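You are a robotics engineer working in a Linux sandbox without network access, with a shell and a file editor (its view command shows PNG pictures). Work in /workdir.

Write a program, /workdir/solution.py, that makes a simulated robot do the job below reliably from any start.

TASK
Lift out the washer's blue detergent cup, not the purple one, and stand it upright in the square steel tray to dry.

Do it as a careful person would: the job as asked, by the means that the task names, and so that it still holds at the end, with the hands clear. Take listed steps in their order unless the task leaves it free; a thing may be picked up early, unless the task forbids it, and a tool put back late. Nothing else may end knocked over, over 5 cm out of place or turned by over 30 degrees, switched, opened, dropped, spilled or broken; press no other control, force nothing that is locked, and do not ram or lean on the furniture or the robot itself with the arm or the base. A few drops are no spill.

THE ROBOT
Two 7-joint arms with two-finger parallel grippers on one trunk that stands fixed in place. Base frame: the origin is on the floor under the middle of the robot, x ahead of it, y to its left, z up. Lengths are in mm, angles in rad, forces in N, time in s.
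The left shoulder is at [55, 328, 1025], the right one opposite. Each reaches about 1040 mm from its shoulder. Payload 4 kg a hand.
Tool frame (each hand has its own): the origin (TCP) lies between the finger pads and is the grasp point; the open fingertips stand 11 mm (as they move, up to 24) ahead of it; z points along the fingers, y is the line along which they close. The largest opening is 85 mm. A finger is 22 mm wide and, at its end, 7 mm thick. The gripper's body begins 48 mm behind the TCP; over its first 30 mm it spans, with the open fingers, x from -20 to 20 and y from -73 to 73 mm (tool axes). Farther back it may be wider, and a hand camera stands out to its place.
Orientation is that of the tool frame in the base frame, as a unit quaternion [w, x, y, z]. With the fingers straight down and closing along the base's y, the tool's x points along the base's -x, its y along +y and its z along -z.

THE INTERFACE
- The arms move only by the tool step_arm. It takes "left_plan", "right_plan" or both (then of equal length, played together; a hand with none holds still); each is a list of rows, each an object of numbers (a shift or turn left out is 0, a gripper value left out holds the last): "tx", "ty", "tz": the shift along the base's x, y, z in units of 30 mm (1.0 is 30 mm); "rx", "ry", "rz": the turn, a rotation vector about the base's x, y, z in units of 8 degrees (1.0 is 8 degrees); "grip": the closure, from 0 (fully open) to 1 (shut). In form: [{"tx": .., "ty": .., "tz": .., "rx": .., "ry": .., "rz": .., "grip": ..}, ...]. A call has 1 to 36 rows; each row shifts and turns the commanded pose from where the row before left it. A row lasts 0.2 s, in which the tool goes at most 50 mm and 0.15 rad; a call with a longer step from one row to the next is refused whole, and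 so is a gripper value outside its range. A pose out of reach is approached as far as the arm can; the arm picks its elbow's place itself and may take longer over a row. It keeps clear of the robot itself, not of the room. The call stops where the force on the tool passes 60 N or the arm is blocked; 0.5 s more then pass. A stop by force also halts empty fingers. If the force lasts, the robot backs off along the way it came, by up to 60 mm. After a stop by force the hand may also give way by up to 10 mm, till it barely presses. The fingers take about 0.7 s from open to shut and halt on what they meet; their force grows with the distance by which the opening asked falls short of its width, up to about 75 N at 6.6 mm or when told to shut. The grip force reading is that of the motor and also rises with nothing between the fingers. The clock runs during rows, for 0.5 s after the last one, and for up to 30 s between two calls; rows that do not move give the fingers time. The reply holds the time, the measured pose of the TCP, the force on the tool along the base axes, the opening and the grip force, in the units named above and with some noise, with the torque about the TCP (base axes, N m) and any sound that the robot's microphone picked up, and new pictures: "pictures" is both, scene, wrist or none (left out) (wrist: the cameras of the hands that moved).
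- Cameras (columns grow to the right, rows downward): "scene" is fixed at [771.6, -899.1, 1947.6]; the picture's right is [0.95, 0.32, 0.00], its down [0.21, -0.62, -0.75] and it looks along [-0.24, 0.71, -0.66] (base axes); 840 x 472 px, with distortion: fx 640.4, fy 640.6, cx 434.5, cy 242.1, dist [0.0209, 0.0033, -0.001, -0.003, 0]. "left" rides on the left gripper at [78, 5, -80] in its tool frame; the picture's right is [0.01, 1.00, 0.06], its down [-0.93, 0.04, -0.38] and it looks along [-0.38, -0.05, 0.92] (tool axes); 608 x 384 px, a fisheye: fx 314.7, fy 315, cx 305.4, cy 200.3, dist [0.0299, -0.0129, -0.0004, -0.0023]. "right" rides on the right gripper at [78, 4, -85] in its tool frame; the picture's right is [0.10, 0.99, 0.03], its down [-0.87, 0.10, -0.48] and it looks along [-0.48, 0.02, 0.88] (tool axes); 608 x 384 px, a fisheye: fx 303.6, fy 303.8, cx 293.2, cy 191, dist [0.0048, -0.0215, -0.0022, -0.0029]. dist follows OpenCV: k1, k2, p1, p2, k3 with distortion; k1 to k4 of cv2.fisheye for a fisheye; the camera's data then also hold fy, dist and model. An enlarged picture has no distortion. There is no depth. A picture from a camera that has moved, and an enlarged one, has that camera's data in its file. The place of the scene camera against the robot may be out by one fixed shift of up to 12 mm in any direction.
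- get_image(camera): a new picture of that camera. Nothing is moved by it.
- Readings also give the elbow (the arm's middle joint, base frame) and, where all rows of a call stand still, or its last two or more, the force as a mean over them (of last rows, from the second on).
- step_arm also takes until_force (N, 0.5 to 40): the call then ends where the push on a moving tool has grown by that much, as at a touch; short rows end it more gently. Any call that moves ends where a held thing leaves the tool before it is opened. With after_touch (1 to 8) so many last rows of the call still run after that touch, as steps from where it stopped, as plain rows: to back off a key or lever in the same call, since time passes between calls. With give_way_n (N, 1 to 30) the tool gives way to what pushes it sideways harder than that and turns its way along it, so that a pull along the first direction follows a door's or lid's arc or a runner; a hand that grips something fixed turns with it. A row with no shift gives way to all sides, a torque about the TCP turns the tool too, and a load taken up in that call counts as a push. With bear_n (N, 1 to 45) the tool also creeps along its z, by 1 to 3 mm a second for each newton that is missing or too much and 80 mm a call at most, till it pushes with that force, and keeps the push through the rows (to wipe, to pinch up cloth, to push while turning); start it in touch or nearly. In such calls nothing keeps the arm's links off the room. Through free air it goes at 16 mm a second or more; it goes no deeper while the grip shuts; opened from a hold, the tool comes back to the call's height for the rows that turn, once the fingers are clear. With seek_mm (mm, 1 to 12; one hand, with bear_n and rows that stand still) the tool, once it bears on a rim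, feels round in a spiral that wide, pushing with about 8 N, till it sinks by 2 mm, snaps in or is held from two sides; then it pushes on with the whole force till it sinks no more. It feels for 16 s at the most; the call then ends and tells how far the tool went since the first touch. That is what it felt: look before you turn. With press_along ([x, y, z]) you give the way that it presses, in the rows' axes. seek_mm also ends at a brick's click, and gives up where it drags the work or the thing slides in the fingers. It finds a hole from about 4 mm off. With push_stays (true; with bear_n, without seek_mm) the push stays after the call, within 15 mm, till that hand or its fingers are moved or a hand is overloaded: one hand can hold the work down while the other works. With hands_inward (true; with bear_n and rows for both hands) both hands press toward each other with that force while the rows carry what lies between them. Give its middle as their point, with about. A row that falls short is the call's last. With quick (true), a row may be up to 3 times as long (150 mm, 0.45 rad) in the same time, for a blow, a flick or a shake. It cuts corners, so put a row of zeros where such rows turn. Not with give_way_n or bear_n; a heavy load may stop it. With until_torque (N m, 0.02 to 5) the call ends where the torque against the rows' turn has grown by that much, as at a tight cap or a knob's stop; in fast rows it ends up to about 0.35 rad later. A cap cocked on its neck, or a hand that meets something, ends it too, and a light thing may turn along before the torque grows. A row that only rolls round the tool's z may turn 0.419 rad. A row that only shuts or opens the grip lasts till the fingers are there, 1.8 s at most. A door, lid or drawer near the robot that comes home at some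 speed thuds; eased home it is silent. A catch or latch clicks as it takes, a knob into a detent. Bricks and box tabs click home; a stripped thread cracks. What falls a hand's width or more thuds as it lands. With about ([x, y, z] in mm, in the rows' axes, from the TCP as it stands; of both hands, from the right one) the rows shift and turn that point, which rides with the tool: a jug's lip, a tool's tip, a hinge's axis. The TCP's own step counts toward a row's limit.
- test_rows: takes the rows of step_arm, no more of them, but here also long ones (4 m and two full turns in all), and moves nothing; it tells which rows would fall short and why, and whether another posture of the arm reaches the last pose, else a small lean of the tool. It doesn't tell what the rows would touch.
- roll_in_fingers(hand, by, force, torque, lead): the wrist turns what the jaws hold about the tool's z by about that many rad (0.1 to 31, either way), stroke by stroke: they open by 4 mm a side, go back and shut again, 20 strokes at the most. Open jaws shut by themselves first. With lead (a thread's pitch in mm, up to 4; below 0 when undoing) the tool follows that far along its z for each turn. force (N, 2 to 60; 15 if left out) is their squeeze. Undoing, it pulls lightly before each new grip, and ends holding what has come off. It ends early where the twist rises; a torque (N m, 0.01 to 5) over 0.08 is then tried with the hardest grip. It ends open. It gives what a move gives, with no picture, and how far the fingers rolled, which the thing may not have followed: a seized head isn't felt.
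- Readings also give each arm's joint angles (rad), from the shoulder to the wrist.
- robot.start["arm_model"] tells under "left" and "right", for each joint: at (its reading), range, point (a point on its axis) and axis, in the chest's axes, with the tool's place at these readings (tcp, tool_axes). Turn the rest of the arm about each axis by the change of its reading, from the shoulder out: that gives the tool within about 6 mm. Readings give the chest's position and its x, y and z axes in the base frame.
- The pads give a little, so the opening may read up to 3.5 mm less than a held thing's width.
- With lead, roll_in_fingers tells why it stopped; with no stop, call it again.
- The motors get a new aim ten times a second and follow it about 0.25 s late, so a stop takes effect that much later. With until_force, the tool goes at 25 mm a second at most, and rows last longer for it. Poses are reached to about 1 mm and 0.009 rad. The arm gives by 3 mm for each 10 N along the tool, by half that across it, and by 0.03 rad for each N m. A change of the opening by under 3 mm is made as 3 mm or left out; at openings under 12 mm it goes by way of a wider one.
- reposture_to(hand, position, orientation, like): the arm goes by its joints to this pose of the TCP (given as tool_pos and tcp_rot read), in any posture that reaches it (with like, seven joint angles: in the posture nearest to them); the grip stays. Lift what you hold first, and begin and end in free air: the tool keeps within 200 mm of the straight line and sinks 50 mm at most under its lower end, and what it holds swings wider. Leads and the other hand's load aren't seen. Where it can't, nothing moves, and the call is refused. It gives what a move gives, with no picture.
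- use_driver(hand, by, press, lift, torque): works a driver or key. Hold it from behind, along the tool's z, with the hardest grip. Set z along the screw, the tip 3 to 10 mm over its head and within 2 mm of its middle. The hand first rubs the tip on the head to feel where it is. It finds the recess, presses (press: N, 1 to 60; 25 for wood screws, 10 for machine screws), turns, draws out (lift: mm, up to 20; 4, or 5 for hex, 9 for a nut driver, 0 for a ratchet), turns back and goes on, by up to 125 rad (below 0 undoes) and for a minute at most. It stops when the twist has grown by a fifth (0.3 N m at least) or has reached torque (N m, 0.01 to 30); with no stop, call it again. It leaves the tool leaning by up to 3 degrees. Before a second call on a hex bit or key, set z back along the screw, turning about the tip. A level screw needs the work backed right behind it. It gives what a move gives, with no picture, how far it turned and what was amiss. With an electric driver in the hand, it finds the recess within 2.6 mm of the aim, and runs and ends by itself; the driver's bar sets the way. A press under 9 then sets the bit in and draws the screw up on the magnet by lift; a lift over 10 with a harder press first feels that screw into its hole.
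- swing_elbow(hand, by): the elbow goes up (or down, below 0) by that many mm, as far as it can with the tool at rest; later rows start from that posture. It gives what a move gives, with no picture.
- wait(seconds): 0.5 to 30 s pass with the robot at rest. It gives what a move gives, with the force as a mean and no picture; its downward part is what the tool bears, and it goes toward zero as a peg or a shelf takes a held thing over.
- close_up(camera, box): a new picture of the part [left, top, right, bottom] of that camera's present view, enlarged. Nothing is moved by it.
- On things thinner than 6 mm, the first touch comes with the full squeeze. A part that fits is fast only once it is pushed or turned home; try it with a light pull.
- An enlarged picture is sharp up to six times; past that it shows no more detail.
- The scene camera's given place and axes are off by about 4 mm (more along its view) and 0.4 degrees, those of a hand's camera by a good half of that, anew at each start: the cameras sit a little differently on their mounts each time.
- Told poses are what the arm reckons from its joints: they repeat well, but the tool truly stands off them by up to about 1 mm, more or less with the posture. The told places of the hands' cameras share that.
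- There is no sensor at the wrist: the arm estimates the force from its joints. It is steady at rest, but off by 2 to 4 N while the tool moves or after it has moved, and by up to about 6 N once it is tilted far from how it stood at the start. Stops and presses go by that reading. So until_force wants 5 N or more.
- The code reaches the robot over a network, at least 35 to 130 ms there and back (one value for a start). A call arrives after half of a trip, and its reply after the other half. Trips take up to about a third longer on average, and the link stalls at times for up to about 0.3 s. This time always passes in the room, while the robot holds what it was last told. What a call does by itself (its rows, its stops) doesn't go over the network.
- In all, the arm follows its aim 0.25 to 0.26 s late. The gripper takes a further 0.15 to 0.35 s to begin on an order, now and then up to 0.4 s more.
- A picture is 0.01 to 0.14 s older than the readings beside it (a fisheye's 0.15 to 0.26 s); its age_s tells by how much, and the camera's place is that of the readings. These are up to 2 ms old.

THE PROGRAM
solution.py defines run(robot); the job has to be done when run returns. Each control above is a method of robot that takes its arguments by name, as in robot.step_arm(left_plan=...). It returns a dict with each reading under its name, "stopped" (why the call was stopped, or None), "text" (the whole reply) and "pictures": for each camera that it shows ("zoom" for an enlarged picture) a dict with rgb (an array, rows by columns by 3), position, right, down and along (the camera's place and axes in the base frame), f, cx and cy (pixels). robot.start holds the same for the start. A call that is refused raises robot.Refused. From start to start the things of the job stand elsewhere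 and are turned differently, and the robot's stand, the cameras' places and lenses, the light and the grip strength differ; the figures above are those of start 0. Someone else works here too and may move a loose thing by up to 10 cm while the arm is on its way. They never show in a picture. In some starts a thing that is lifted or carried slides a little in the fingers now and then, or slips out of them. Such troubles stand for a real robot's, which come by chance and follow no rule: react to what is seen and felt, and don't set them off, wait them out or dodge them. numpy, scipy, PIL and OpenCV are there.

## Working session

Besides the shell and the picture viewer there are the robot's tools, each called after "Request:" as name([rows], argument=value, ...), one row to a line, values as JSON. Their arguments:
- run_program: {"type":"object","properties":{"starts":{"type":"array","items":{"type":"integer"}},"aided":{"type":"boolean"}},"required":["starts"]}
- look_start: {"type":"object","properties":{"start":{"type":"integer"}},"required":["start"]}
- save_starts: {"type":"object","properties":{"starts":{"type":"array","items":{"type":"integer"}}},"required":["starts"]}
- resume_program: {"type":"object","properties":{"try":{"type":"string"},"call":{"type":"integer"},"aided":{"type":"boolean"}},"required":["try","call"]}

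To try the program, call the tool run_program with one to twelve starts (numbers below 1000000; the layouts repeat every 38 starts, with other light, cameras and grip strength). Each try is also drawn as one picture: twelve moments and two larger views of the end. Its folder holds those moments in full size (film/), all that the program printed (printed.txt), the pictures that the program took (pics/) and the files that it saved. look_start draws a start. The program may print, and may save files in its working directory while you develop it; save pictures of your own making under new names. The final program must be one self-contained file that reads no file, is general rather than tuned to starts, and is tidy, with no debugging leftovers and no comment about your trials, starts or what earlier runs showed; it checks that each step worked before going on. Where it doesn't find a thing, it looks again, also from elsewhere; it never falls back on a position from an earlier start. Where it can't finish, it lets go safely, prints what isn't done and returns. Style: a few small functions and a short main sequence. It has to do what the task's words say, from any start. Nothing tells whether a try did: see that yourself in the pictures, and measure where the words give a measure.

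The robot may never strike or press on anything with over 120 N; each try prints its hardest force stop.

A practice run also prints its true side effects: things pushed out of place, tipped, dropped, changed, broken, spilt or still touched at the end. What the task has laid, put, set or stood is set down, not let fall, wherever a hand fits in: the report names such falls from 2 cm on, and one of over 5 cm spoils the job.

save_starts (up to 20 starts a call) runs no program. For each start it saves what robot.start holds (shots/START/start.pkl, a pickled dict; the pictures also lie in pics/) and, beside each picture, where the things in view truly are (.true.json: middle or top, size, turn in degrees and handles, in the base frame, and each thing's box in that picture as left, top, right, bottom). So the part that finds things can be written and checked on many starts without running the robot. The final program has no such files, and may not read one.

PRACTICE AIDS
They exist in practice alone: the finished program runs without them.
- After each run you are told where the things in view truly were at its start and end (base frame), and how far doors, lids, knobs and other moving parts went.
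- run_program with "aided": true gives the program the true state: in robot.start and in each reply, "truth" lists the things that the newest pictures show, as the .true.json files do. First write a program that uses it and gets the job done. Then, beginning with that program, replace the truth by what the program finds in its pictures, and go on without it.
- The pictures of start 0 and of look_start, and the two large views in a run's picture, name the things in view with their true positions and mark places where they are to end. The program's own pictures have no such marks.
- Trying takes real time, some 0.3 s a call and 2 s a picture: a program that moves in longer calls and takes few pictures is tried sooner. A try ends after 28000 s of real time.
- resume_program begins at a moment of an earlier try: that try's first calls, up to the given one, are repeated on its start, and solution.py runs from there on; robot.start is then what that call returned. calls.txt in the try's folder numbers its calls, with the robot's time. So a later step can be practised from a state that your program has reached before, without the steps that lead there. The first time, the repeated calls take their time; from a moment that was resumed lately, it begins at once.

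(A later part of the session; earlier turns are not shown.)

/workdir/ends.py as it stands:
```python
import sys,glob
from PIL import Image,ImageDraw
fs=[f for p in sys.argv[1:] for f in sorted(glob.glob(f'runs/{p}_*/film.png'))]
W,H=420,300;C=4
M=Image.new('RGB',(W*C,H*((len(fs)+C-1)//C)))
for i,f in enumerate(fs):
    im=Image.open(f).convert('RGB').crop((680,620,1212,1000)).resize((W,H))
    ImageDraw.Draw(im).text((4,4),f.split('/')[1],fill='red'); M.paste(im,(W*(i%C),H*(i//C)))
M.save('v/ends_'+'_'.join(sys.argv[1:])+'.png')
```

View /workdir/v/ends_left_043.png

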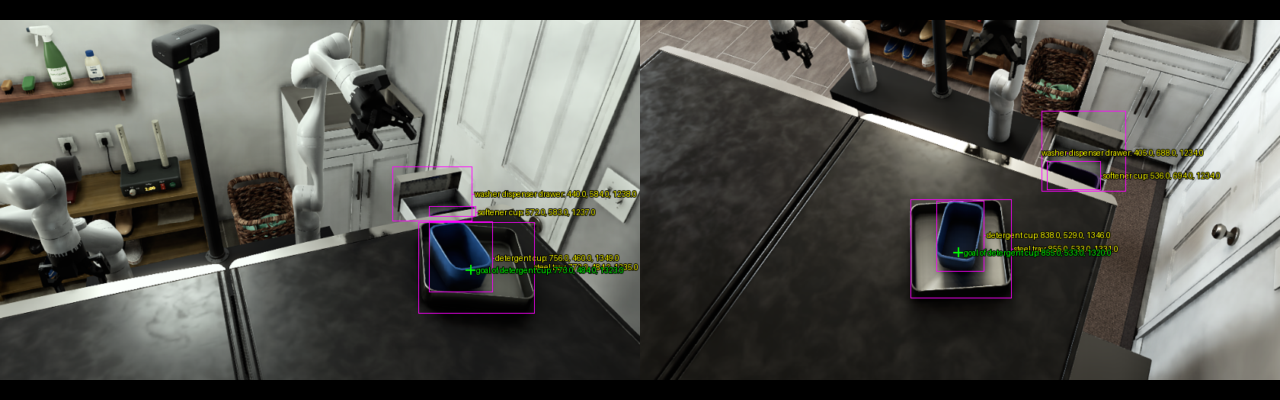

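Request:
run_program(starts=[4057,4058,4059,4060,4061,4062,4063,4064,4065,5016])

```text
start 4057: the program ran to its end; ended at 88 s after 51 calls; force stops 0; side effects: none; picture: runs/044_start4057/film.png
truly, at the start (base frame, mm): detergent cup middle [765.0, 260.0, 1235.0], turned -128.0 degrees; steel tray middle [865.0, -32.0, 1333.0], turned -134.0 degrees; dryer water drawer middle [471.0, -388.0, 1235.0], slid to 0.0 (shut 0.0, open 215.0); washer program dial middle [570.0, -156.0, 1251.0], turned to 0.0 degrees (shut 0.0, open 280.0); dryer door middle [284.0, -529.0, 886.0], turned to 0.0 degrees (shut 0.0, open 105.0); washer dispenser drawer middle [742.0, 279.0, 1235.0], slid to 197.8 (shut 0.0, open 215.0)
truly, at the end (base frame, mm): detergent cup middle [864.0, -34.0, 1347.0], turned -167.0 degrees; steel tray middle [865.0, -32.0, 1333.0], turned -134.0 degrees; washer program dial middle [570.0, -156.0, 1251.0], turned to 0.0 degrees (shut 0.0, open 280.0); dryer water drawer middle [471.0, -388.0, 1235.0], slid to 0.0 (shut 0.0, open 215.0); washer start button middle [659.0, -52.0, 1222.0], slid to -0.0 (shut 0.0, open 2.0); washer signal button middle [693.0, -7.0, 1222.0], slid to -0.0 (shut 0.0, open 2.0); washer dispenser drawer middle [742.0, 279.0, 1235.0], slid to 197.8 (shut 0.0, open 215.0); washer spin speed button middle [720.0, 27.0, 1222.0], slid to -0.0 (shut 0.0, open 2.0)
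truly, parts that move: dryer water drawer slides from 0 (shut) to 215 (open) mm: 0 at the start, 0 to 0 on the way, 0 at the end; washer program dial turns from 0 (shut) to 280 (open) degrees: 0 at the start, 0 to 0 on the way, 0 at the end; dryer door turns from 0 (shut) to 105 (open) degrees: 0 at the start, 0 to 0 on the way, 0 at the end; washer dispenser drawer slides from 0 (shut) to 215 (open) mm: 197.8 at the start, 197.8 to 197.8 on the way, 197.8 at the end; washer temperature button slides from 0 (shut) to 2 (open) mm: -0 at the start, -0 to -0 on the way, -0 at the end; washer power button slides from 0 (shut) to 2 (open) mm: -0 at the start, -0 to -0 on the way, -0 at the end; washer door turns from 0 (shut) to 105 (open) degrees: 0 at the start, 0 to 0 on the way, 0 at the end; washer signal button slides from 0 (shut) to 2 (open) mm: -0 at the start, -0 to -0 on the way, -0 at the end
The blue cup stands upright in the tray.

start 4058: the program ran to its end; ended at 88 s after 52 calls; force stops 0; side effects: none; picture: runs/044_start4058/film.png
truly, at the start (base frame, mm): detergent cup middle [738.0, 118.0, 1247.0], turned -136.0 degrees; steel tray middle [598.0, -270.0, 1344.0], turned -111.0 degrees; dryer water drawer middle [358.0, -484.0, 1247.0], slid to 0.0 (shut 0.0, open 215.0); washer start button middle [590.0, -177.0, 1234.0], slid to -0.0 (shut 0.0, open 2.0); washer signal button middle [631.0, -137.0, 1234.0], slid to -0.0 (shut 0.0, open 2.0); washer spin speed button middle [662.0, -107.0, 1234.0], slid to -0.0 (shut 0.0, open 2.0); washer temperature button middle [693.0, -77.0, 1234.0], slid to -0.0 (shut 0.0, open 2.0); washer door middle [655.0, -122.0, 898.0], turned to 0.0 degrees (shut 0.0, open 105.0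); washer dispenser drawer middle [718.0, 140.0, 1247.0], slid to 198.4 (shut 0.0, open 215.0); washer power button middle [727.0, -45.0, 1234.0], slid to -0.0 (shut 0.0, open 2.0)
truly, at the end (base frame, mm): detergent cup middle [596.0, -273.0, 1359.0], turned -172.0 degrees; steel tray middle [598.0, -270.0, 1344.0], turned -111.0 degrees; washer program dial middle [487.0, -268.0, 1263.0], turned to 0.0 degrees (shut 0.0, open 280.0); washer start button middle [590.0, -177.0, 1234.0], slid to -0.0 (shut 0.0, open 2.0); washer signal button middle [631.0, -137.0, 1234.0], slid to -0.0 (shut 0.0, open 2.0); washer spin speed button middle [662.0, -107.0, 1234.0], slid to -0.0 (shut 0.0, open 2.0); dryer water drawer middle [358.0, -484.0, 1247.0], slid to 0.0 (shut 0.0, open 215.0); washer temperature button middle [693.0, -77.0, 1234.0], slid to -0.0 (shut 0.0, open 2.0); washer power button middle [727.0, -45.0, 1234.0], slid to -0.0 (shut 0.0, open 2.0); washer dispenser drawer middle [718.0, 140.0, 1247.0], slid to 198.4 (shut 0.0, open 215.0)
truly, parts that move: dryer water drawer slides from 0 (shut) to 215 (open) mm: 0 at the start, 0 to 0 on the way, 0 at the end; washer start button slides from 0 (shut) to 2 (open) mm: -0 at the start, -0 to -0 on the way, -0 at the end; washer signal button slides from 0 (shut) to 2 (open) mm: -0 at the start, -0 to -0 on the way, -0 at the end; washer spin speed button slides from 0 (shut) to 2 (open) mm: -0 at the start, -0 to -0 on the way, -0 at the end; washer temperature button slides from 0 (shut) to 2 (open) mm: -0 at the start, -0 to -0 on the way, -0 at the end; washer door turns from 0 (shut) to 105 (open) degrees: 0 at the start, 0 to 0 on the way, 0 at the end; washer dispenser drawer slides from 0 (shut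) to 215 (open) mm: 198.4 at the start, 198.4 to 198.4 on the way, 198.4 at the end; washer power button slides from 0 (shut) to 2 (open) mm: -0 at the start, -0 to -0 on the way, -0 at the end
The blue cup stands upright in the tray.

start 4059: the program ran to its end; ended at 88 s after 51 calls; force stops 0; side effects: none; picture: runs/044_start4059/film.png
truly, at the start (base frame, mm): detergent cup middle [680.0, 221.0, 1234.0], turned -128.0 degrees; steel tray middle [791.0, -311.0, 1331.0], turned -112.0 degrees; washer program dial middle [487.0, -198.0, 1250.0], turned to 0.0 degrees (shut 0.0, open 280.0); dryer water drawer middle [387.0, -430.0, 1234.0], slid to 0.0 (shut 0.0, open 215.0); washer dispenser drawer middle [657.0, 240.0, 1234.0], slid to 203.8 (shut 0.0, open 215.0); dryer door middle [200.0, -570.0, 885.0], turned to 0.0 degrees (shut 0.0, open 105.0); washer door middle [634.0, -31.0, 885.0], turned to 0.0 degrees (shut 0.0, open 105.0); softener cup middle [760.0, 158.0, 1234.0], turned -128.0 degrees
truly, at the end (base frame, mm): detergent cup middle [793.0, -310.0, 1346.0], turned 174.0 degrees; steel tray middle [791.0, -311.0, 1331.0], turned -112.0 degrees; washer program dial middle [487.0, -198.0, 1250.0], turned to 0.0 degrees (shut 0.0, open 280.0); dryer water drawer middle [387.0, -430.0, 1234.0], slid to 0.0 (shut 0.0, open 215.0); washer dispenser drawer middle [657.0, 240.0, 1234.0], slid to 203.8 (shut 0.0, open 215.0); softener cup middle [760.0, 158.0, 1234.0], turned -128.0 degrees
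truly, parts that move: washer program dial turns from 0 (shut) to 280 (open) degrees: 0 at the start, 0 to 0 on the way, 0 at the end; dryer water drawer slides from 0 (shut) to 215 (open) mm: 0 at the start, 0 to 0 on the way, 0 at the end; washer dispenser drawer slides from 0 (shut) to 215 (open) mm: 203.8 at the start, 203.8 to 203.8 on the way, 203.8 at the end; dryer door turns from 0 (shut) to 105 (open) degrees: 0 at the start, 0 to 0 on the way, 0 at the end; washer door turns from 0 (shut) to 105 (open) degrees: 0 at the start, 0 to 0 on the way, 0 at the end; washer power button slides from 0 (shut) to 2 (open) mm: -0 at the start, -0 to -0 on the way, -0 at the end; washer temperature button slides from 0 (shut) to 2 (open) mm: -0 at the start, -0 to -0 on the way, -0 at the end
The blue cup stands upright in the tray.

start 4060: the program ran to its end; ended at 89 s after 52 calls; force stops 0; side effects: none; picture: runs/044_start4060/film.png
truly, at the start (base frame, mm): detergent cup middle [721.0, 163.0, 1245.0], turned -131.0 degrees; steel tray middle [901.0, -130.0, 1343.0], turned 22.0 degrees; washer program dial middle [515.0, -240.0, 1261.0], turned to 0.0 degrees (shut 0.0, open 280.0); dryer water drawer middle [406.0, -467.0, 1246.0], slid to 0.0 (shut 0.0, open 215.0); washer dispenser drawer middle [704.0, 189.0, 1246.0], slid to 202.2 (shut 0.0, open 215.0); washer spin speed button middle [674.0, -64.0, 1232.0], slid to -0.0 (shut 0.0, open 2.0); washer door middle [668.0, -79.0, 896.0], turned to 0.0 degrees (shut 0.0, open 105.0); dryer door middle [213.0, -599.0, 896.0], turned to 0.0 degrees (shut 0.0, open 105.0)
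truly, at the end (base frame, mm): detergent cup middle [887.0, -131.0, 1357.0], turned -174.0 degrees; steel tray middle [901.0, -130.0, 1343.0], turned 22.0 degrees; washer program dial middle [515.0, -240.0, 1261.0], turned to 0.0 degrees (shut 0.0, open 280.0); washer start button middle [609.0, -140.0, 1232.0], slid to -0.0 (shut 0.0, open 2.0); washer signal button middle [646.0, -96.0, 1232.0], slid to -0.0 (shut 0.0, open 2.0); washer spin speed button middle [674.0, -64.0, 1232.0], slid to -0.0 (shut 0.0, open 2.0); dryer water drawer middle [406.0, -467.0, 1246.0], slid to 0.0 (shut 0.0, open 215.0); washer dispenser drawer middle [704.0, 189.0, 1246.0], slid to 202.2 (shut 0.0, open 215.0); washer temperature button middle [702.0, -31.0, 1232.0], slid to -0.0 (shut 0.0, open 2.0); washer power button middle [733.0, 4.0, 1232.0], slid to -0.0 (shut 0.0, open 2.0)
truly, parts that move: washer program dial turns from 0 (shut) to 280 (open) degrees: 0 at the start, 0 to 0 on the way, 0 at the end; dryer water drawer slides from 0 (shut) to 215 (open) mm: 0 at the start, 0 to 0 on the way, 0 at the end; washer dispenser drawer slides from 0 (shut) to 215 (open) mm: 202.2 at the start, 202.2 to 202.2 on the way, 202.2 at the end; washer spin speed button slides from 0 (shut) to 2 (open) mm: -0 at the start, -0 to -0 on the way, -0 at the end; washer door turns from 0 (shut) to 105 (open) degrees: 0 at the start, 0 to 0 on the way, 0 at the end; dryer door turns from 0 (shut) to 105 (open) degrees: 0 at the start, 0 to 0 on the way, 0 at the end; washer temperature button slides from 0 (shut) to 2 (open) mm: -0 at the start, -0 to -0 on the way, -0 at the end; washer power button slides from 0 (shut) to 2 (open) mm: -0 at the start, -0 to -0 on the way, -0 at the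 end
The blue cup stands upright in the tray.

start 4061: the program ran to its end; ended at 99 s after 52 calls; force stops 0; side effects: none; picture: runs/044_start4061/film.png
truly, at the start (base frame, mm): detergent cup middle [771.0, 223.0, 1242.0], turned -129.0 degrees; steel tray middle [911.0, -253.0, 1340.0], turned -30.0 degrees; dryer water drawer middle [474.0, -417.0, 1242.0], slid to 0.0 (shut 0.0, open 215.0); washer door middle [728.0, -23.0, 893.0], turned to 0.0 degrees (shut 0.0, open 105.0); washer dispenser drawer middle [754.0, 249.0, 1242.0], slid to 207.4 (shut 0.0, open 215.0)
truly, at the end (base frame, mm): detergent cup middle [896.0, -263.0, 1354.0], turned 178.0 degrees; steel tray middle [911.0, -253.0, 1340.0], turned -30.0 degrees; washer program dial middle [579.0, -187.0, 1258.0], turned to 0.0 degrees (shut 0.0, open 280.0); dryer water drawer middle [474.0, -417.0, 1242.0], slid to 0.0 (shut 0.0, open 215.0); washer start button middle [671.0, -86.0, 1229.0], slid to -0.0 (shut 0.0, open 2.0); washer dispenser drawer middle [754.0, 249.0, 1242.0], slid to 207.4 (shut 0.0, open 215.0); washer signal button middle [706.0, -41.0, 1229.0], slid to -0.0 (shut 0.0, open 2.0); washer spin speed button middle [733.0, -8.0, 1229.0], slid to -0.0 (shut 0.0, open 2.0)
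truly, parts that move: dryer water drawer slides from 0 (shut) to 215 (open) mm: 0 at the start, 0 to 0 on the way, 0 at the end; washer door turns from 0 (shut) to 105 (open) degrees: 0 at the start, 0 to 0 on the way, 0 at the end; washer dispenser drawer slides from 0 (shut) to 215 (open) mm: 207.4 at the start, 207.4 to 207.4 on the way, 207.4 at the end; dryer door turns from 0 (shut) to 105 (open) degrees: 0 at the start, 0 to 0 on the way, 0 at the end; washer program dial turns from 0 (shut) to 280 (open) degrees: 0 at the start, 0 to 0 on the way, 0 at the end; washer start button slides from 0 (shut) to 2 (open) mm: -0 at the start, -0 to -0 on the way, -0 at the end; washer temperature button slides from 0 (shut) to 2 (open) mm: -0 at the start, -0 to -0 on the way, -0 at the end; washer power button slides from 0 (shut) to 2 (open) mm: -0 at the start, -0 to -0 on the way, -0 at the end
The blue cup stands upright in the tray.

start 4062: the program ran to its end; ended at 99 s after 52 calls; force stops 0; side effects: none; picture: runs/044_start4062/film.png
truly, at the start (base frame, mm): detergent cup middle [650.0, -450.0, 1251.0], turned -180.0 degrees; steel tray middle [606.0, -713.0, 1348.0], turned -102.0 degrees; washer program dial middle [216.0, -561.0, 1266.0], turned to 0.0 degrees (shut 0.0, open 280.0); washer dispenser drawer middle [663.0, -420.0, 1251.0], slid to 204.1 (shut 0.0, open 215.0); washer door middle [437.0, -571.0, 902.0], turned to 0.0 degrees (shut 0.0, open 105.0); softener cup middle [651.0, -552.0, 1251.0], turned -180.0 degrees
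truly, at the end (base frame, mm): detergent cup middle [600.0, -713.0, 1363.0], turned 137.0 degrees; steel tray middle [606.0, -713.0, 1348.0], turned -102.0 degrees; washer temperature button middle [496.0, -565.0, 1238.0], slid to -0.0 (shut 0.0, open 2.0); washer power button middle [543.0, -566.0, 1238.0], slid to -0.0 (shut 0.0, open 2.0); washer program dial middle [216.0, -561.0, 1266.0], turned to 0.0 degrees (shut 0.0, open 280.0); softener cup middle [650.0, -552.0, 1251.0], turned -180.0 degrees; washer dispenser drawer middle [663.0, -420.0, 1251.0], slid to 204.1 (shut 0.0, open 215.0)
truly, parts that move: washer program dial turns from 0 (shut) to 280 (open) degrees: 0 at the start, 0 to 0 on the way, 0 at the end; washer dispenser drawer slides from 0 (shut) to 215 (open) mm: 204.1 at the start, 204.1 to 204.1 on the way, 204.1 at the end; washer door turns from 0 (shut) to 105 (open) degrees: 0 at the start, 0 to 0 on the way, 0 at the end; washer power button slides from 0 (shut) to 2 (open) mm: -0 at the start, -0 to -0 on the way, -0 at the end; washer temperature button slides from 0 (shut) to 2 (open) mm: -0 at the start, -0 to -0 on the way, -0 at the end
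The blue cup stands upright in the tray.

start 4063: the program ran to its end; ended at 95 s after 52 calls; force stops 0; side effects: none; picture: runs/044_start4063/film.png
truly, at the start (base frame, mm): detergent cup middle [643.0, -484.0, 1244.0], turned 178.0 degrees; steel tray middle [545.0, -828.0, 1342.0], turned 139.0 degrees; washer program dial middle [206.0, -580.0, 1260.0], turned to 0.0 degrees (shut 0.0, open 280.0); washer dispenser drawer middle [659.0, -455.0, 1245.0], slid to 205.8 (shut 0.0, open 215.0); washer door middle [427.0, -599.0, 895.0], turned to 0.0 degrees (shut 0.0, open 105.0); softener cup middle [640.0, -586.0, 1244.0], turned 178.0 degrees
truly, at the end (base frame, mm): detergent cup middle [537.0, -827.0, 1356.0], turned 127.0 degrees; steel tray middle [545.0, -828.0, 1342.0], turned 139.0 degrees; washer program dial middle [206.0, -580.0, 1260.0], turned to 0.0 degrees (shut 0.0, open 280.0); softener cup middle [640.0, -586.0, 1244.0], turned 178.0 degrees; washer dispenser drawer middle [659.0, -455.0, 1245.0], slid to 205.7 (shut 0.0, open 215.0)
truly, parts that move: washer program dial turns from 0 (shut) to 280 (open) degrees: 0 at the start, 0 to 0 on the way, 0 at the end; washer dispenser drawer slides from 0 (shut) to 215 (open) mm: 205.8 at the start, 205.7 to 205.8 on the way, 205.7 at the end; washer door turns from 0 (shut) to 105 (open) degrees: 0 at the start, 0 to 0 on the way, 0 at the end; washer temperature button slides from 0 (shut) to 2 (open) mm: -0 at the start, -0 to -0 on the way, -0 at the end; washer power button slides from 0 (shut) to 2 (open) mm: -0 at the start, -0 to -0 on the way, -0 at the end
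The blue cup stands upright in the tray.

start 4064: the program ran to its end; ended at 85 s after 51 calls; force stops 0; side effects: none; picture: runs/044_start4064/film.png
truly, at the start (base frame, mm): detergent cup middle [742.0, 138.0, 1241.0], turned -138.0 degrees; steel tray middle [838.0, -172.0, 1339.0], turned 76.0 degrees; dryer water drawer middle [347.0, -457.0, 1242.0], slid to 0.0 (shut 0.0, open 215.0); washer dispenser drawer middle [722.0, 161.0, 1242.0], slid to 208.2 (shut 0.0, open 215.0); washer door middle [657.0, -106.0, 892.0], turned to 0.0 degrees (shut 0.0, open 105.0); dryer door middle [139.0, -564.0, 892.0], turned to 0.0 degrees (shut 0.0, open 105.0)
truly, at the end (base frame, mm): detergent cup middle [826.0, -200.0, 1353.0], turned -177.0 degrees; steel tray middle [838.0, -172.0, 1339.0], turned 76.0 degrees; washer program dial middle [485.0, -246.0, 1257.0], turned to 0.0 degrees (shut 0.0, open 280.0); washer start button middle [590.0, -159.0, 1228.0], slid to -0.0 (shut 0.0, open 2.0); washer signal button middle [632.0, -120.0, 1228.0], slid to -0.0 (shut 0.0, open 2.0); washer spin speed button middle [664.0, -91.0, 1228.0], slid to -0.0 (shut 0.0, open 2.0); washer temperature button middle [696.0, -63.0, 1228.0], slid to -0.0 (shut 0.0, open 2.0); washer dispenser drawer middle [722.0, 161.0, 1242.0], slid to 208.6 (shut 0.0, open 215.0)
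truly, parts that move: dryer water drawer slides from 0 (shut) to 215 (open) mm: 0 at the start, 0 to 0 on the way, 0 at the end; washer dispenser drawer slides from 0 (shut) to 215 (open) mm: 208.2 at the start, 208.2 to 208.6 on the way, 208.6 at the end; washer door turns from 0 (shut) to 105 (open) degrees: 0 at the start, 0 to 0 on the way, 0 at the end; dryer door turns from 0 (shut) to 105 (open) degrees: 0 at the start, 0 to 0 on the way, 0 at the end; washer power button slides from 0 (shut) to 2 (open) mm: -0 at the start, -0 to -0 on the way, -0 at the end; washer temperature button slides from 0 (shut) to 2 (open) mm: -0 at the start, -0 to -0 on the way, -0 at the end; washer signal button slides from 0 (shut) to 2 (open) mm: -0 at the start, -0 to -0 on the way, -0 at the end; washer program dial turns from 0 (shut) to 280 (open) degrees: 0 at the start, 0 to 0 on the way, 0 at the end
The blue cup stands upright in the tray.

start 4065: the program ran to its end; ended at 85 s after 48 calls; force stops 0; side effects: none; picture: runs/044_start4065/film.png
truly, at the start (base frame, mm): detergent cup middle [759.0, 245.0, 1251.0], turned -129.0 degrees; steel tray middle [900.0, -134.0, 1348.0], turned 84.0 degrees; washer program dial middle [557.0, -167.0, 1267.0], turned to 0.0 degrees (shut 0.0, open 280.0); dryer door middle [267.0, -537.0, 902.0], turned to 0.0 degrees (shut 0.0, open 105.0); washer dispenser drawer middle [736.0, 264.0, 1251.0], slid to 195.0 (shut 0.0, open 215.0)
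truly, at the end (base frame, mm): detergent cup middle [883.0, -134.0, 1363.0], turned -174.0 degrees; steel tray middle [900.0, -134.0, 1348.0], turned 84.0 degrees; washer program dial middle [557.0, -167.0, 1267.0], turned to 0.0 degrees (shut 0.0, open 280.0); washer start button middle [647.0, -64.0, 1238.0], slid to -0.0 (shut 0.0, open 2.0); washer signal button middle [682.0, -19.0, 1238.0], slid to -0.0 (shut 0.0, open 2.0); washer dispenser drawer middle [736.0, 264.0, 1251.0], slid to 195.1 (shut 0.0, open 215.0); washer spin speed button middle [709.0, 14.0, 1238.0], slid to -0.0 (shut 0.0, open 2.0); washer temperature button middle [736.0, 48.0, 1238.0], slid to -0.0 (shut 0.0, open 2.0)
truly, parts that move: washer program dial turns from 0 (shut) to 280 (open) degrees: 0 at the start, 0 to 0 on the way, 0 at the end; dryer door turns from 0 (shut) to 105 (open) degrees: 0 at the start, 0 to 0 on the way, 0 at the end; washer dispenser drawer slides from 0 (shut) to 215 (open) mm: 195 at the start, 195 to 195.1 on the way, 195.1 at the end; washer temperature button slides from 0 (shut) to 2 (open) mm: -0 at the start, -0 to -0 on the way, -0 at the end; washer power button slides from 0 (shut) to 2 (open) mm: -0 at the start, -0 to -0 on the way, -0 at the end; washer door turns from 0 (shut) to 105 (open) degrees: 0 at the start, 0 to 0 on the way, 0 at the end; washer start button slides from 0 (shut) to 2 (open) mm: -0 at the start, -0 to -0 on the way, -0 at the end; washer signal button slides from 0 (shut) to 2 (open) mm: -0 at the start, -0 to -0 on the way, -0 at the end
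The blue cup stands upright in the tray.

start 5016: the program ran to its end; ended at 95 s after 52 calls; force stops 0; side effects: none; picture: runs/044_start5016/film.png
truly, at the start (base frame, mm): detergent cup middle [746.0, 45.0, 1244.0], turned -139.0 degrees; steel tray middle [611.0, -484.0, 1342.0], turned -116.0 degrees; washer program dial middle [471.0, -322.0, 1260.0], turned to 0.0 degrees (shut 0.0, open 280.0); dryer water drawer middle [332.0, -532.0, 1245.0], slid to 0.0 (shut 0.0, open 215.0); washer start button middle [578.0, -236.0, 1231.0], slid to -0.0 (shut 0.0, open 2.0); washer signal button middle [621.0, -198.0, 1231.0], slid to -0.0 (shut 0.0, open 2.0); washer spin speed button middle [653.0, -169.0, 1231.0], slid to -0.0 (shut 0.0, open 2.0); washer temperature button middle [685.0, -141.0, 1231.0], slid to -0.0 (shut 0.0, open 2.0); washer door middle [645.0, -184.0, 895.0], turned to 0.0 degrees (shut 0.0, open 105.0); washer power button middle [721.0, -111.0, 1231.0], slid to -0.0 (shut 0.0, open 2.0)
truly, at the end (base frame, mm): detergent cup middle [609.0, -485.0, 1356.0], turned 166.0 degrees; steel tray middle [610.0, -483.0, 1342.0], turned -116.0 degrees; washer program dial middle [471.0, -322.0, 1260.0], turned to 0.0 degrees (shut 0.0, open 280.0); dryer water drawer middle [332.0, -532.0, 1245.0], slid to 0.0 (shut 0.0, open 215.0); washer start button middle [578.0, -236.0, 1231.0], slid to -0.0 (shut 0.0, open 2.0); washer temperature button middle [685.0, -141.0, 1231.0], slid to -0.0 (shut 0.0, open 2.0)
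truly, parts that move: washer program dial turns from 0 (shut) to 280 (open) degrees: 0 at the start, 0 to 0 on the way, 0 at the end; dryer water drawer slides from 0 (shut) to 215 (open) mm: 0 at the start, 0 to 0 on the way, 0 at the end; washer start button slides from 0 (shut) to 2 (open) mm: -0 at the start, -0 to -0 on the way, -0 at the end; washer signal button slides from 0 (shut) to 2 (open) mm: -0 at the start, -0 to -0 on the way, -0 at the end; washer spin speed button slides from 0 (shut) to 2 (open) mm: -0 at the start, -0 to -0 on the way, -0 at the end; washer temperature button slides from 0 (shut) to 2 (open) mm: -0 at the start, -0 to -0 on the way, -0 at the end; washer door turns from 0 (shut) to 105 (open) degrees: 0 at the start, 0 to 0 on the way, 0 at the end; washer power button slides from 0 (shut) to 2 (open) mm: -0 at the start, -0 to -0 on the way, -0 at the end
The blue cup stands upright in the tray.
```

```bash
cd /workdir && python3 ends.py 044; cmp main.py solution.py && echo same; grep -nE "open\(|truth|pickle|load|dump" solution.py; cat runs/04[34]_*/printed.txt | sort | uniq -c; wc -l solution.py
```

```text
same
     20 The blue cup stands upright in the tray.
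553 solution.py
```

View /workdir/v/ends_044.png

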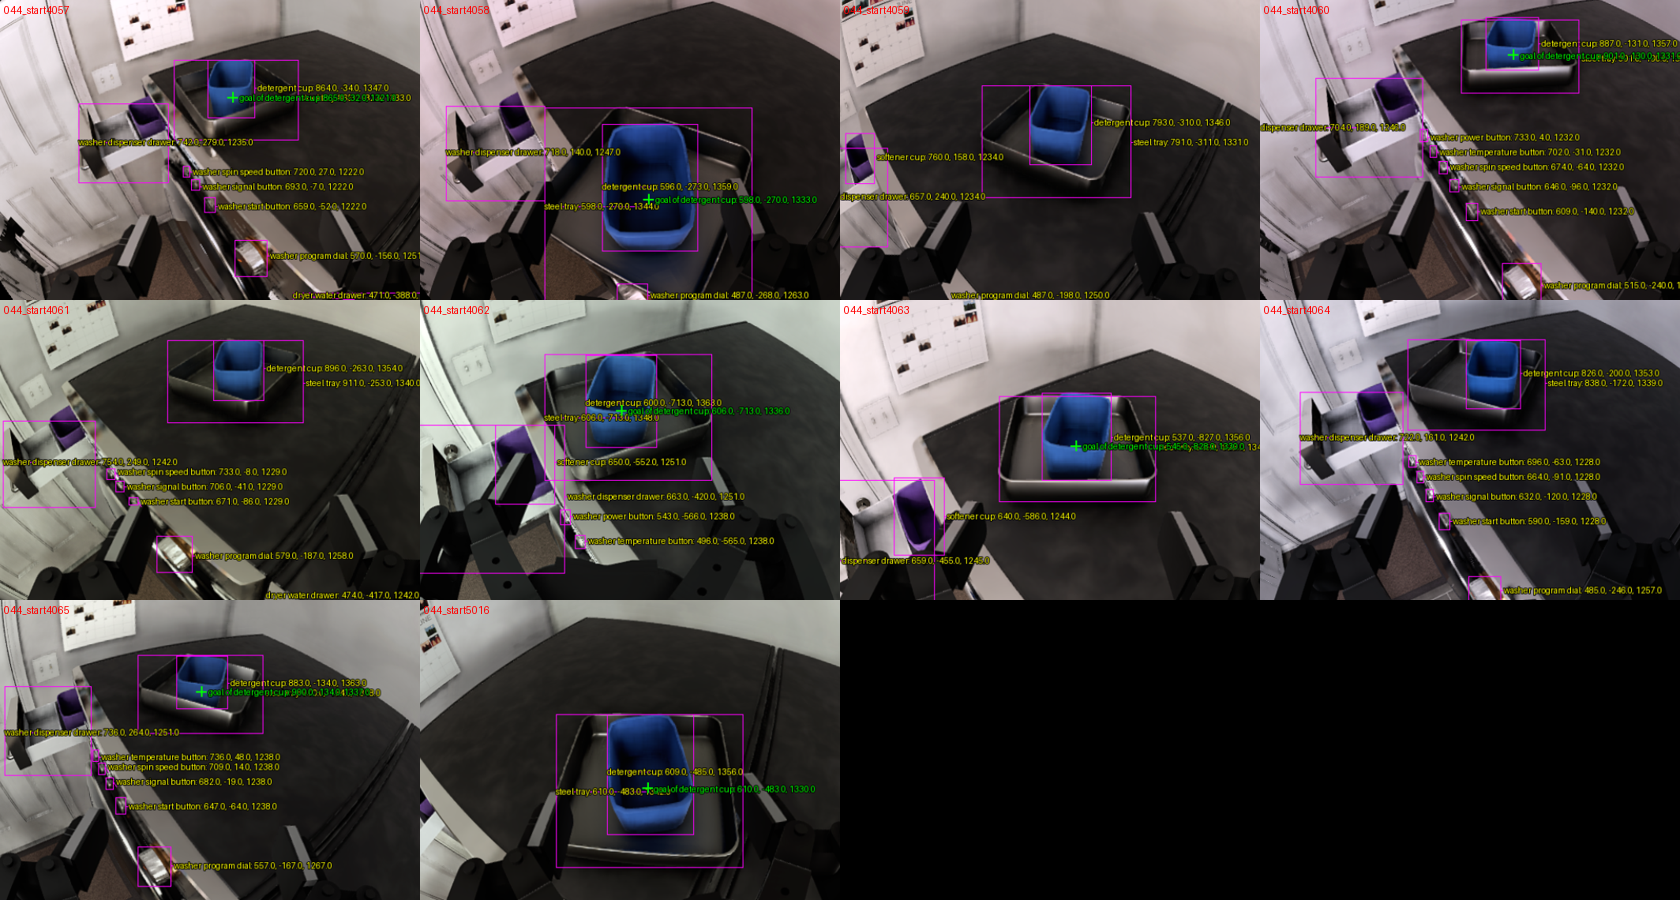

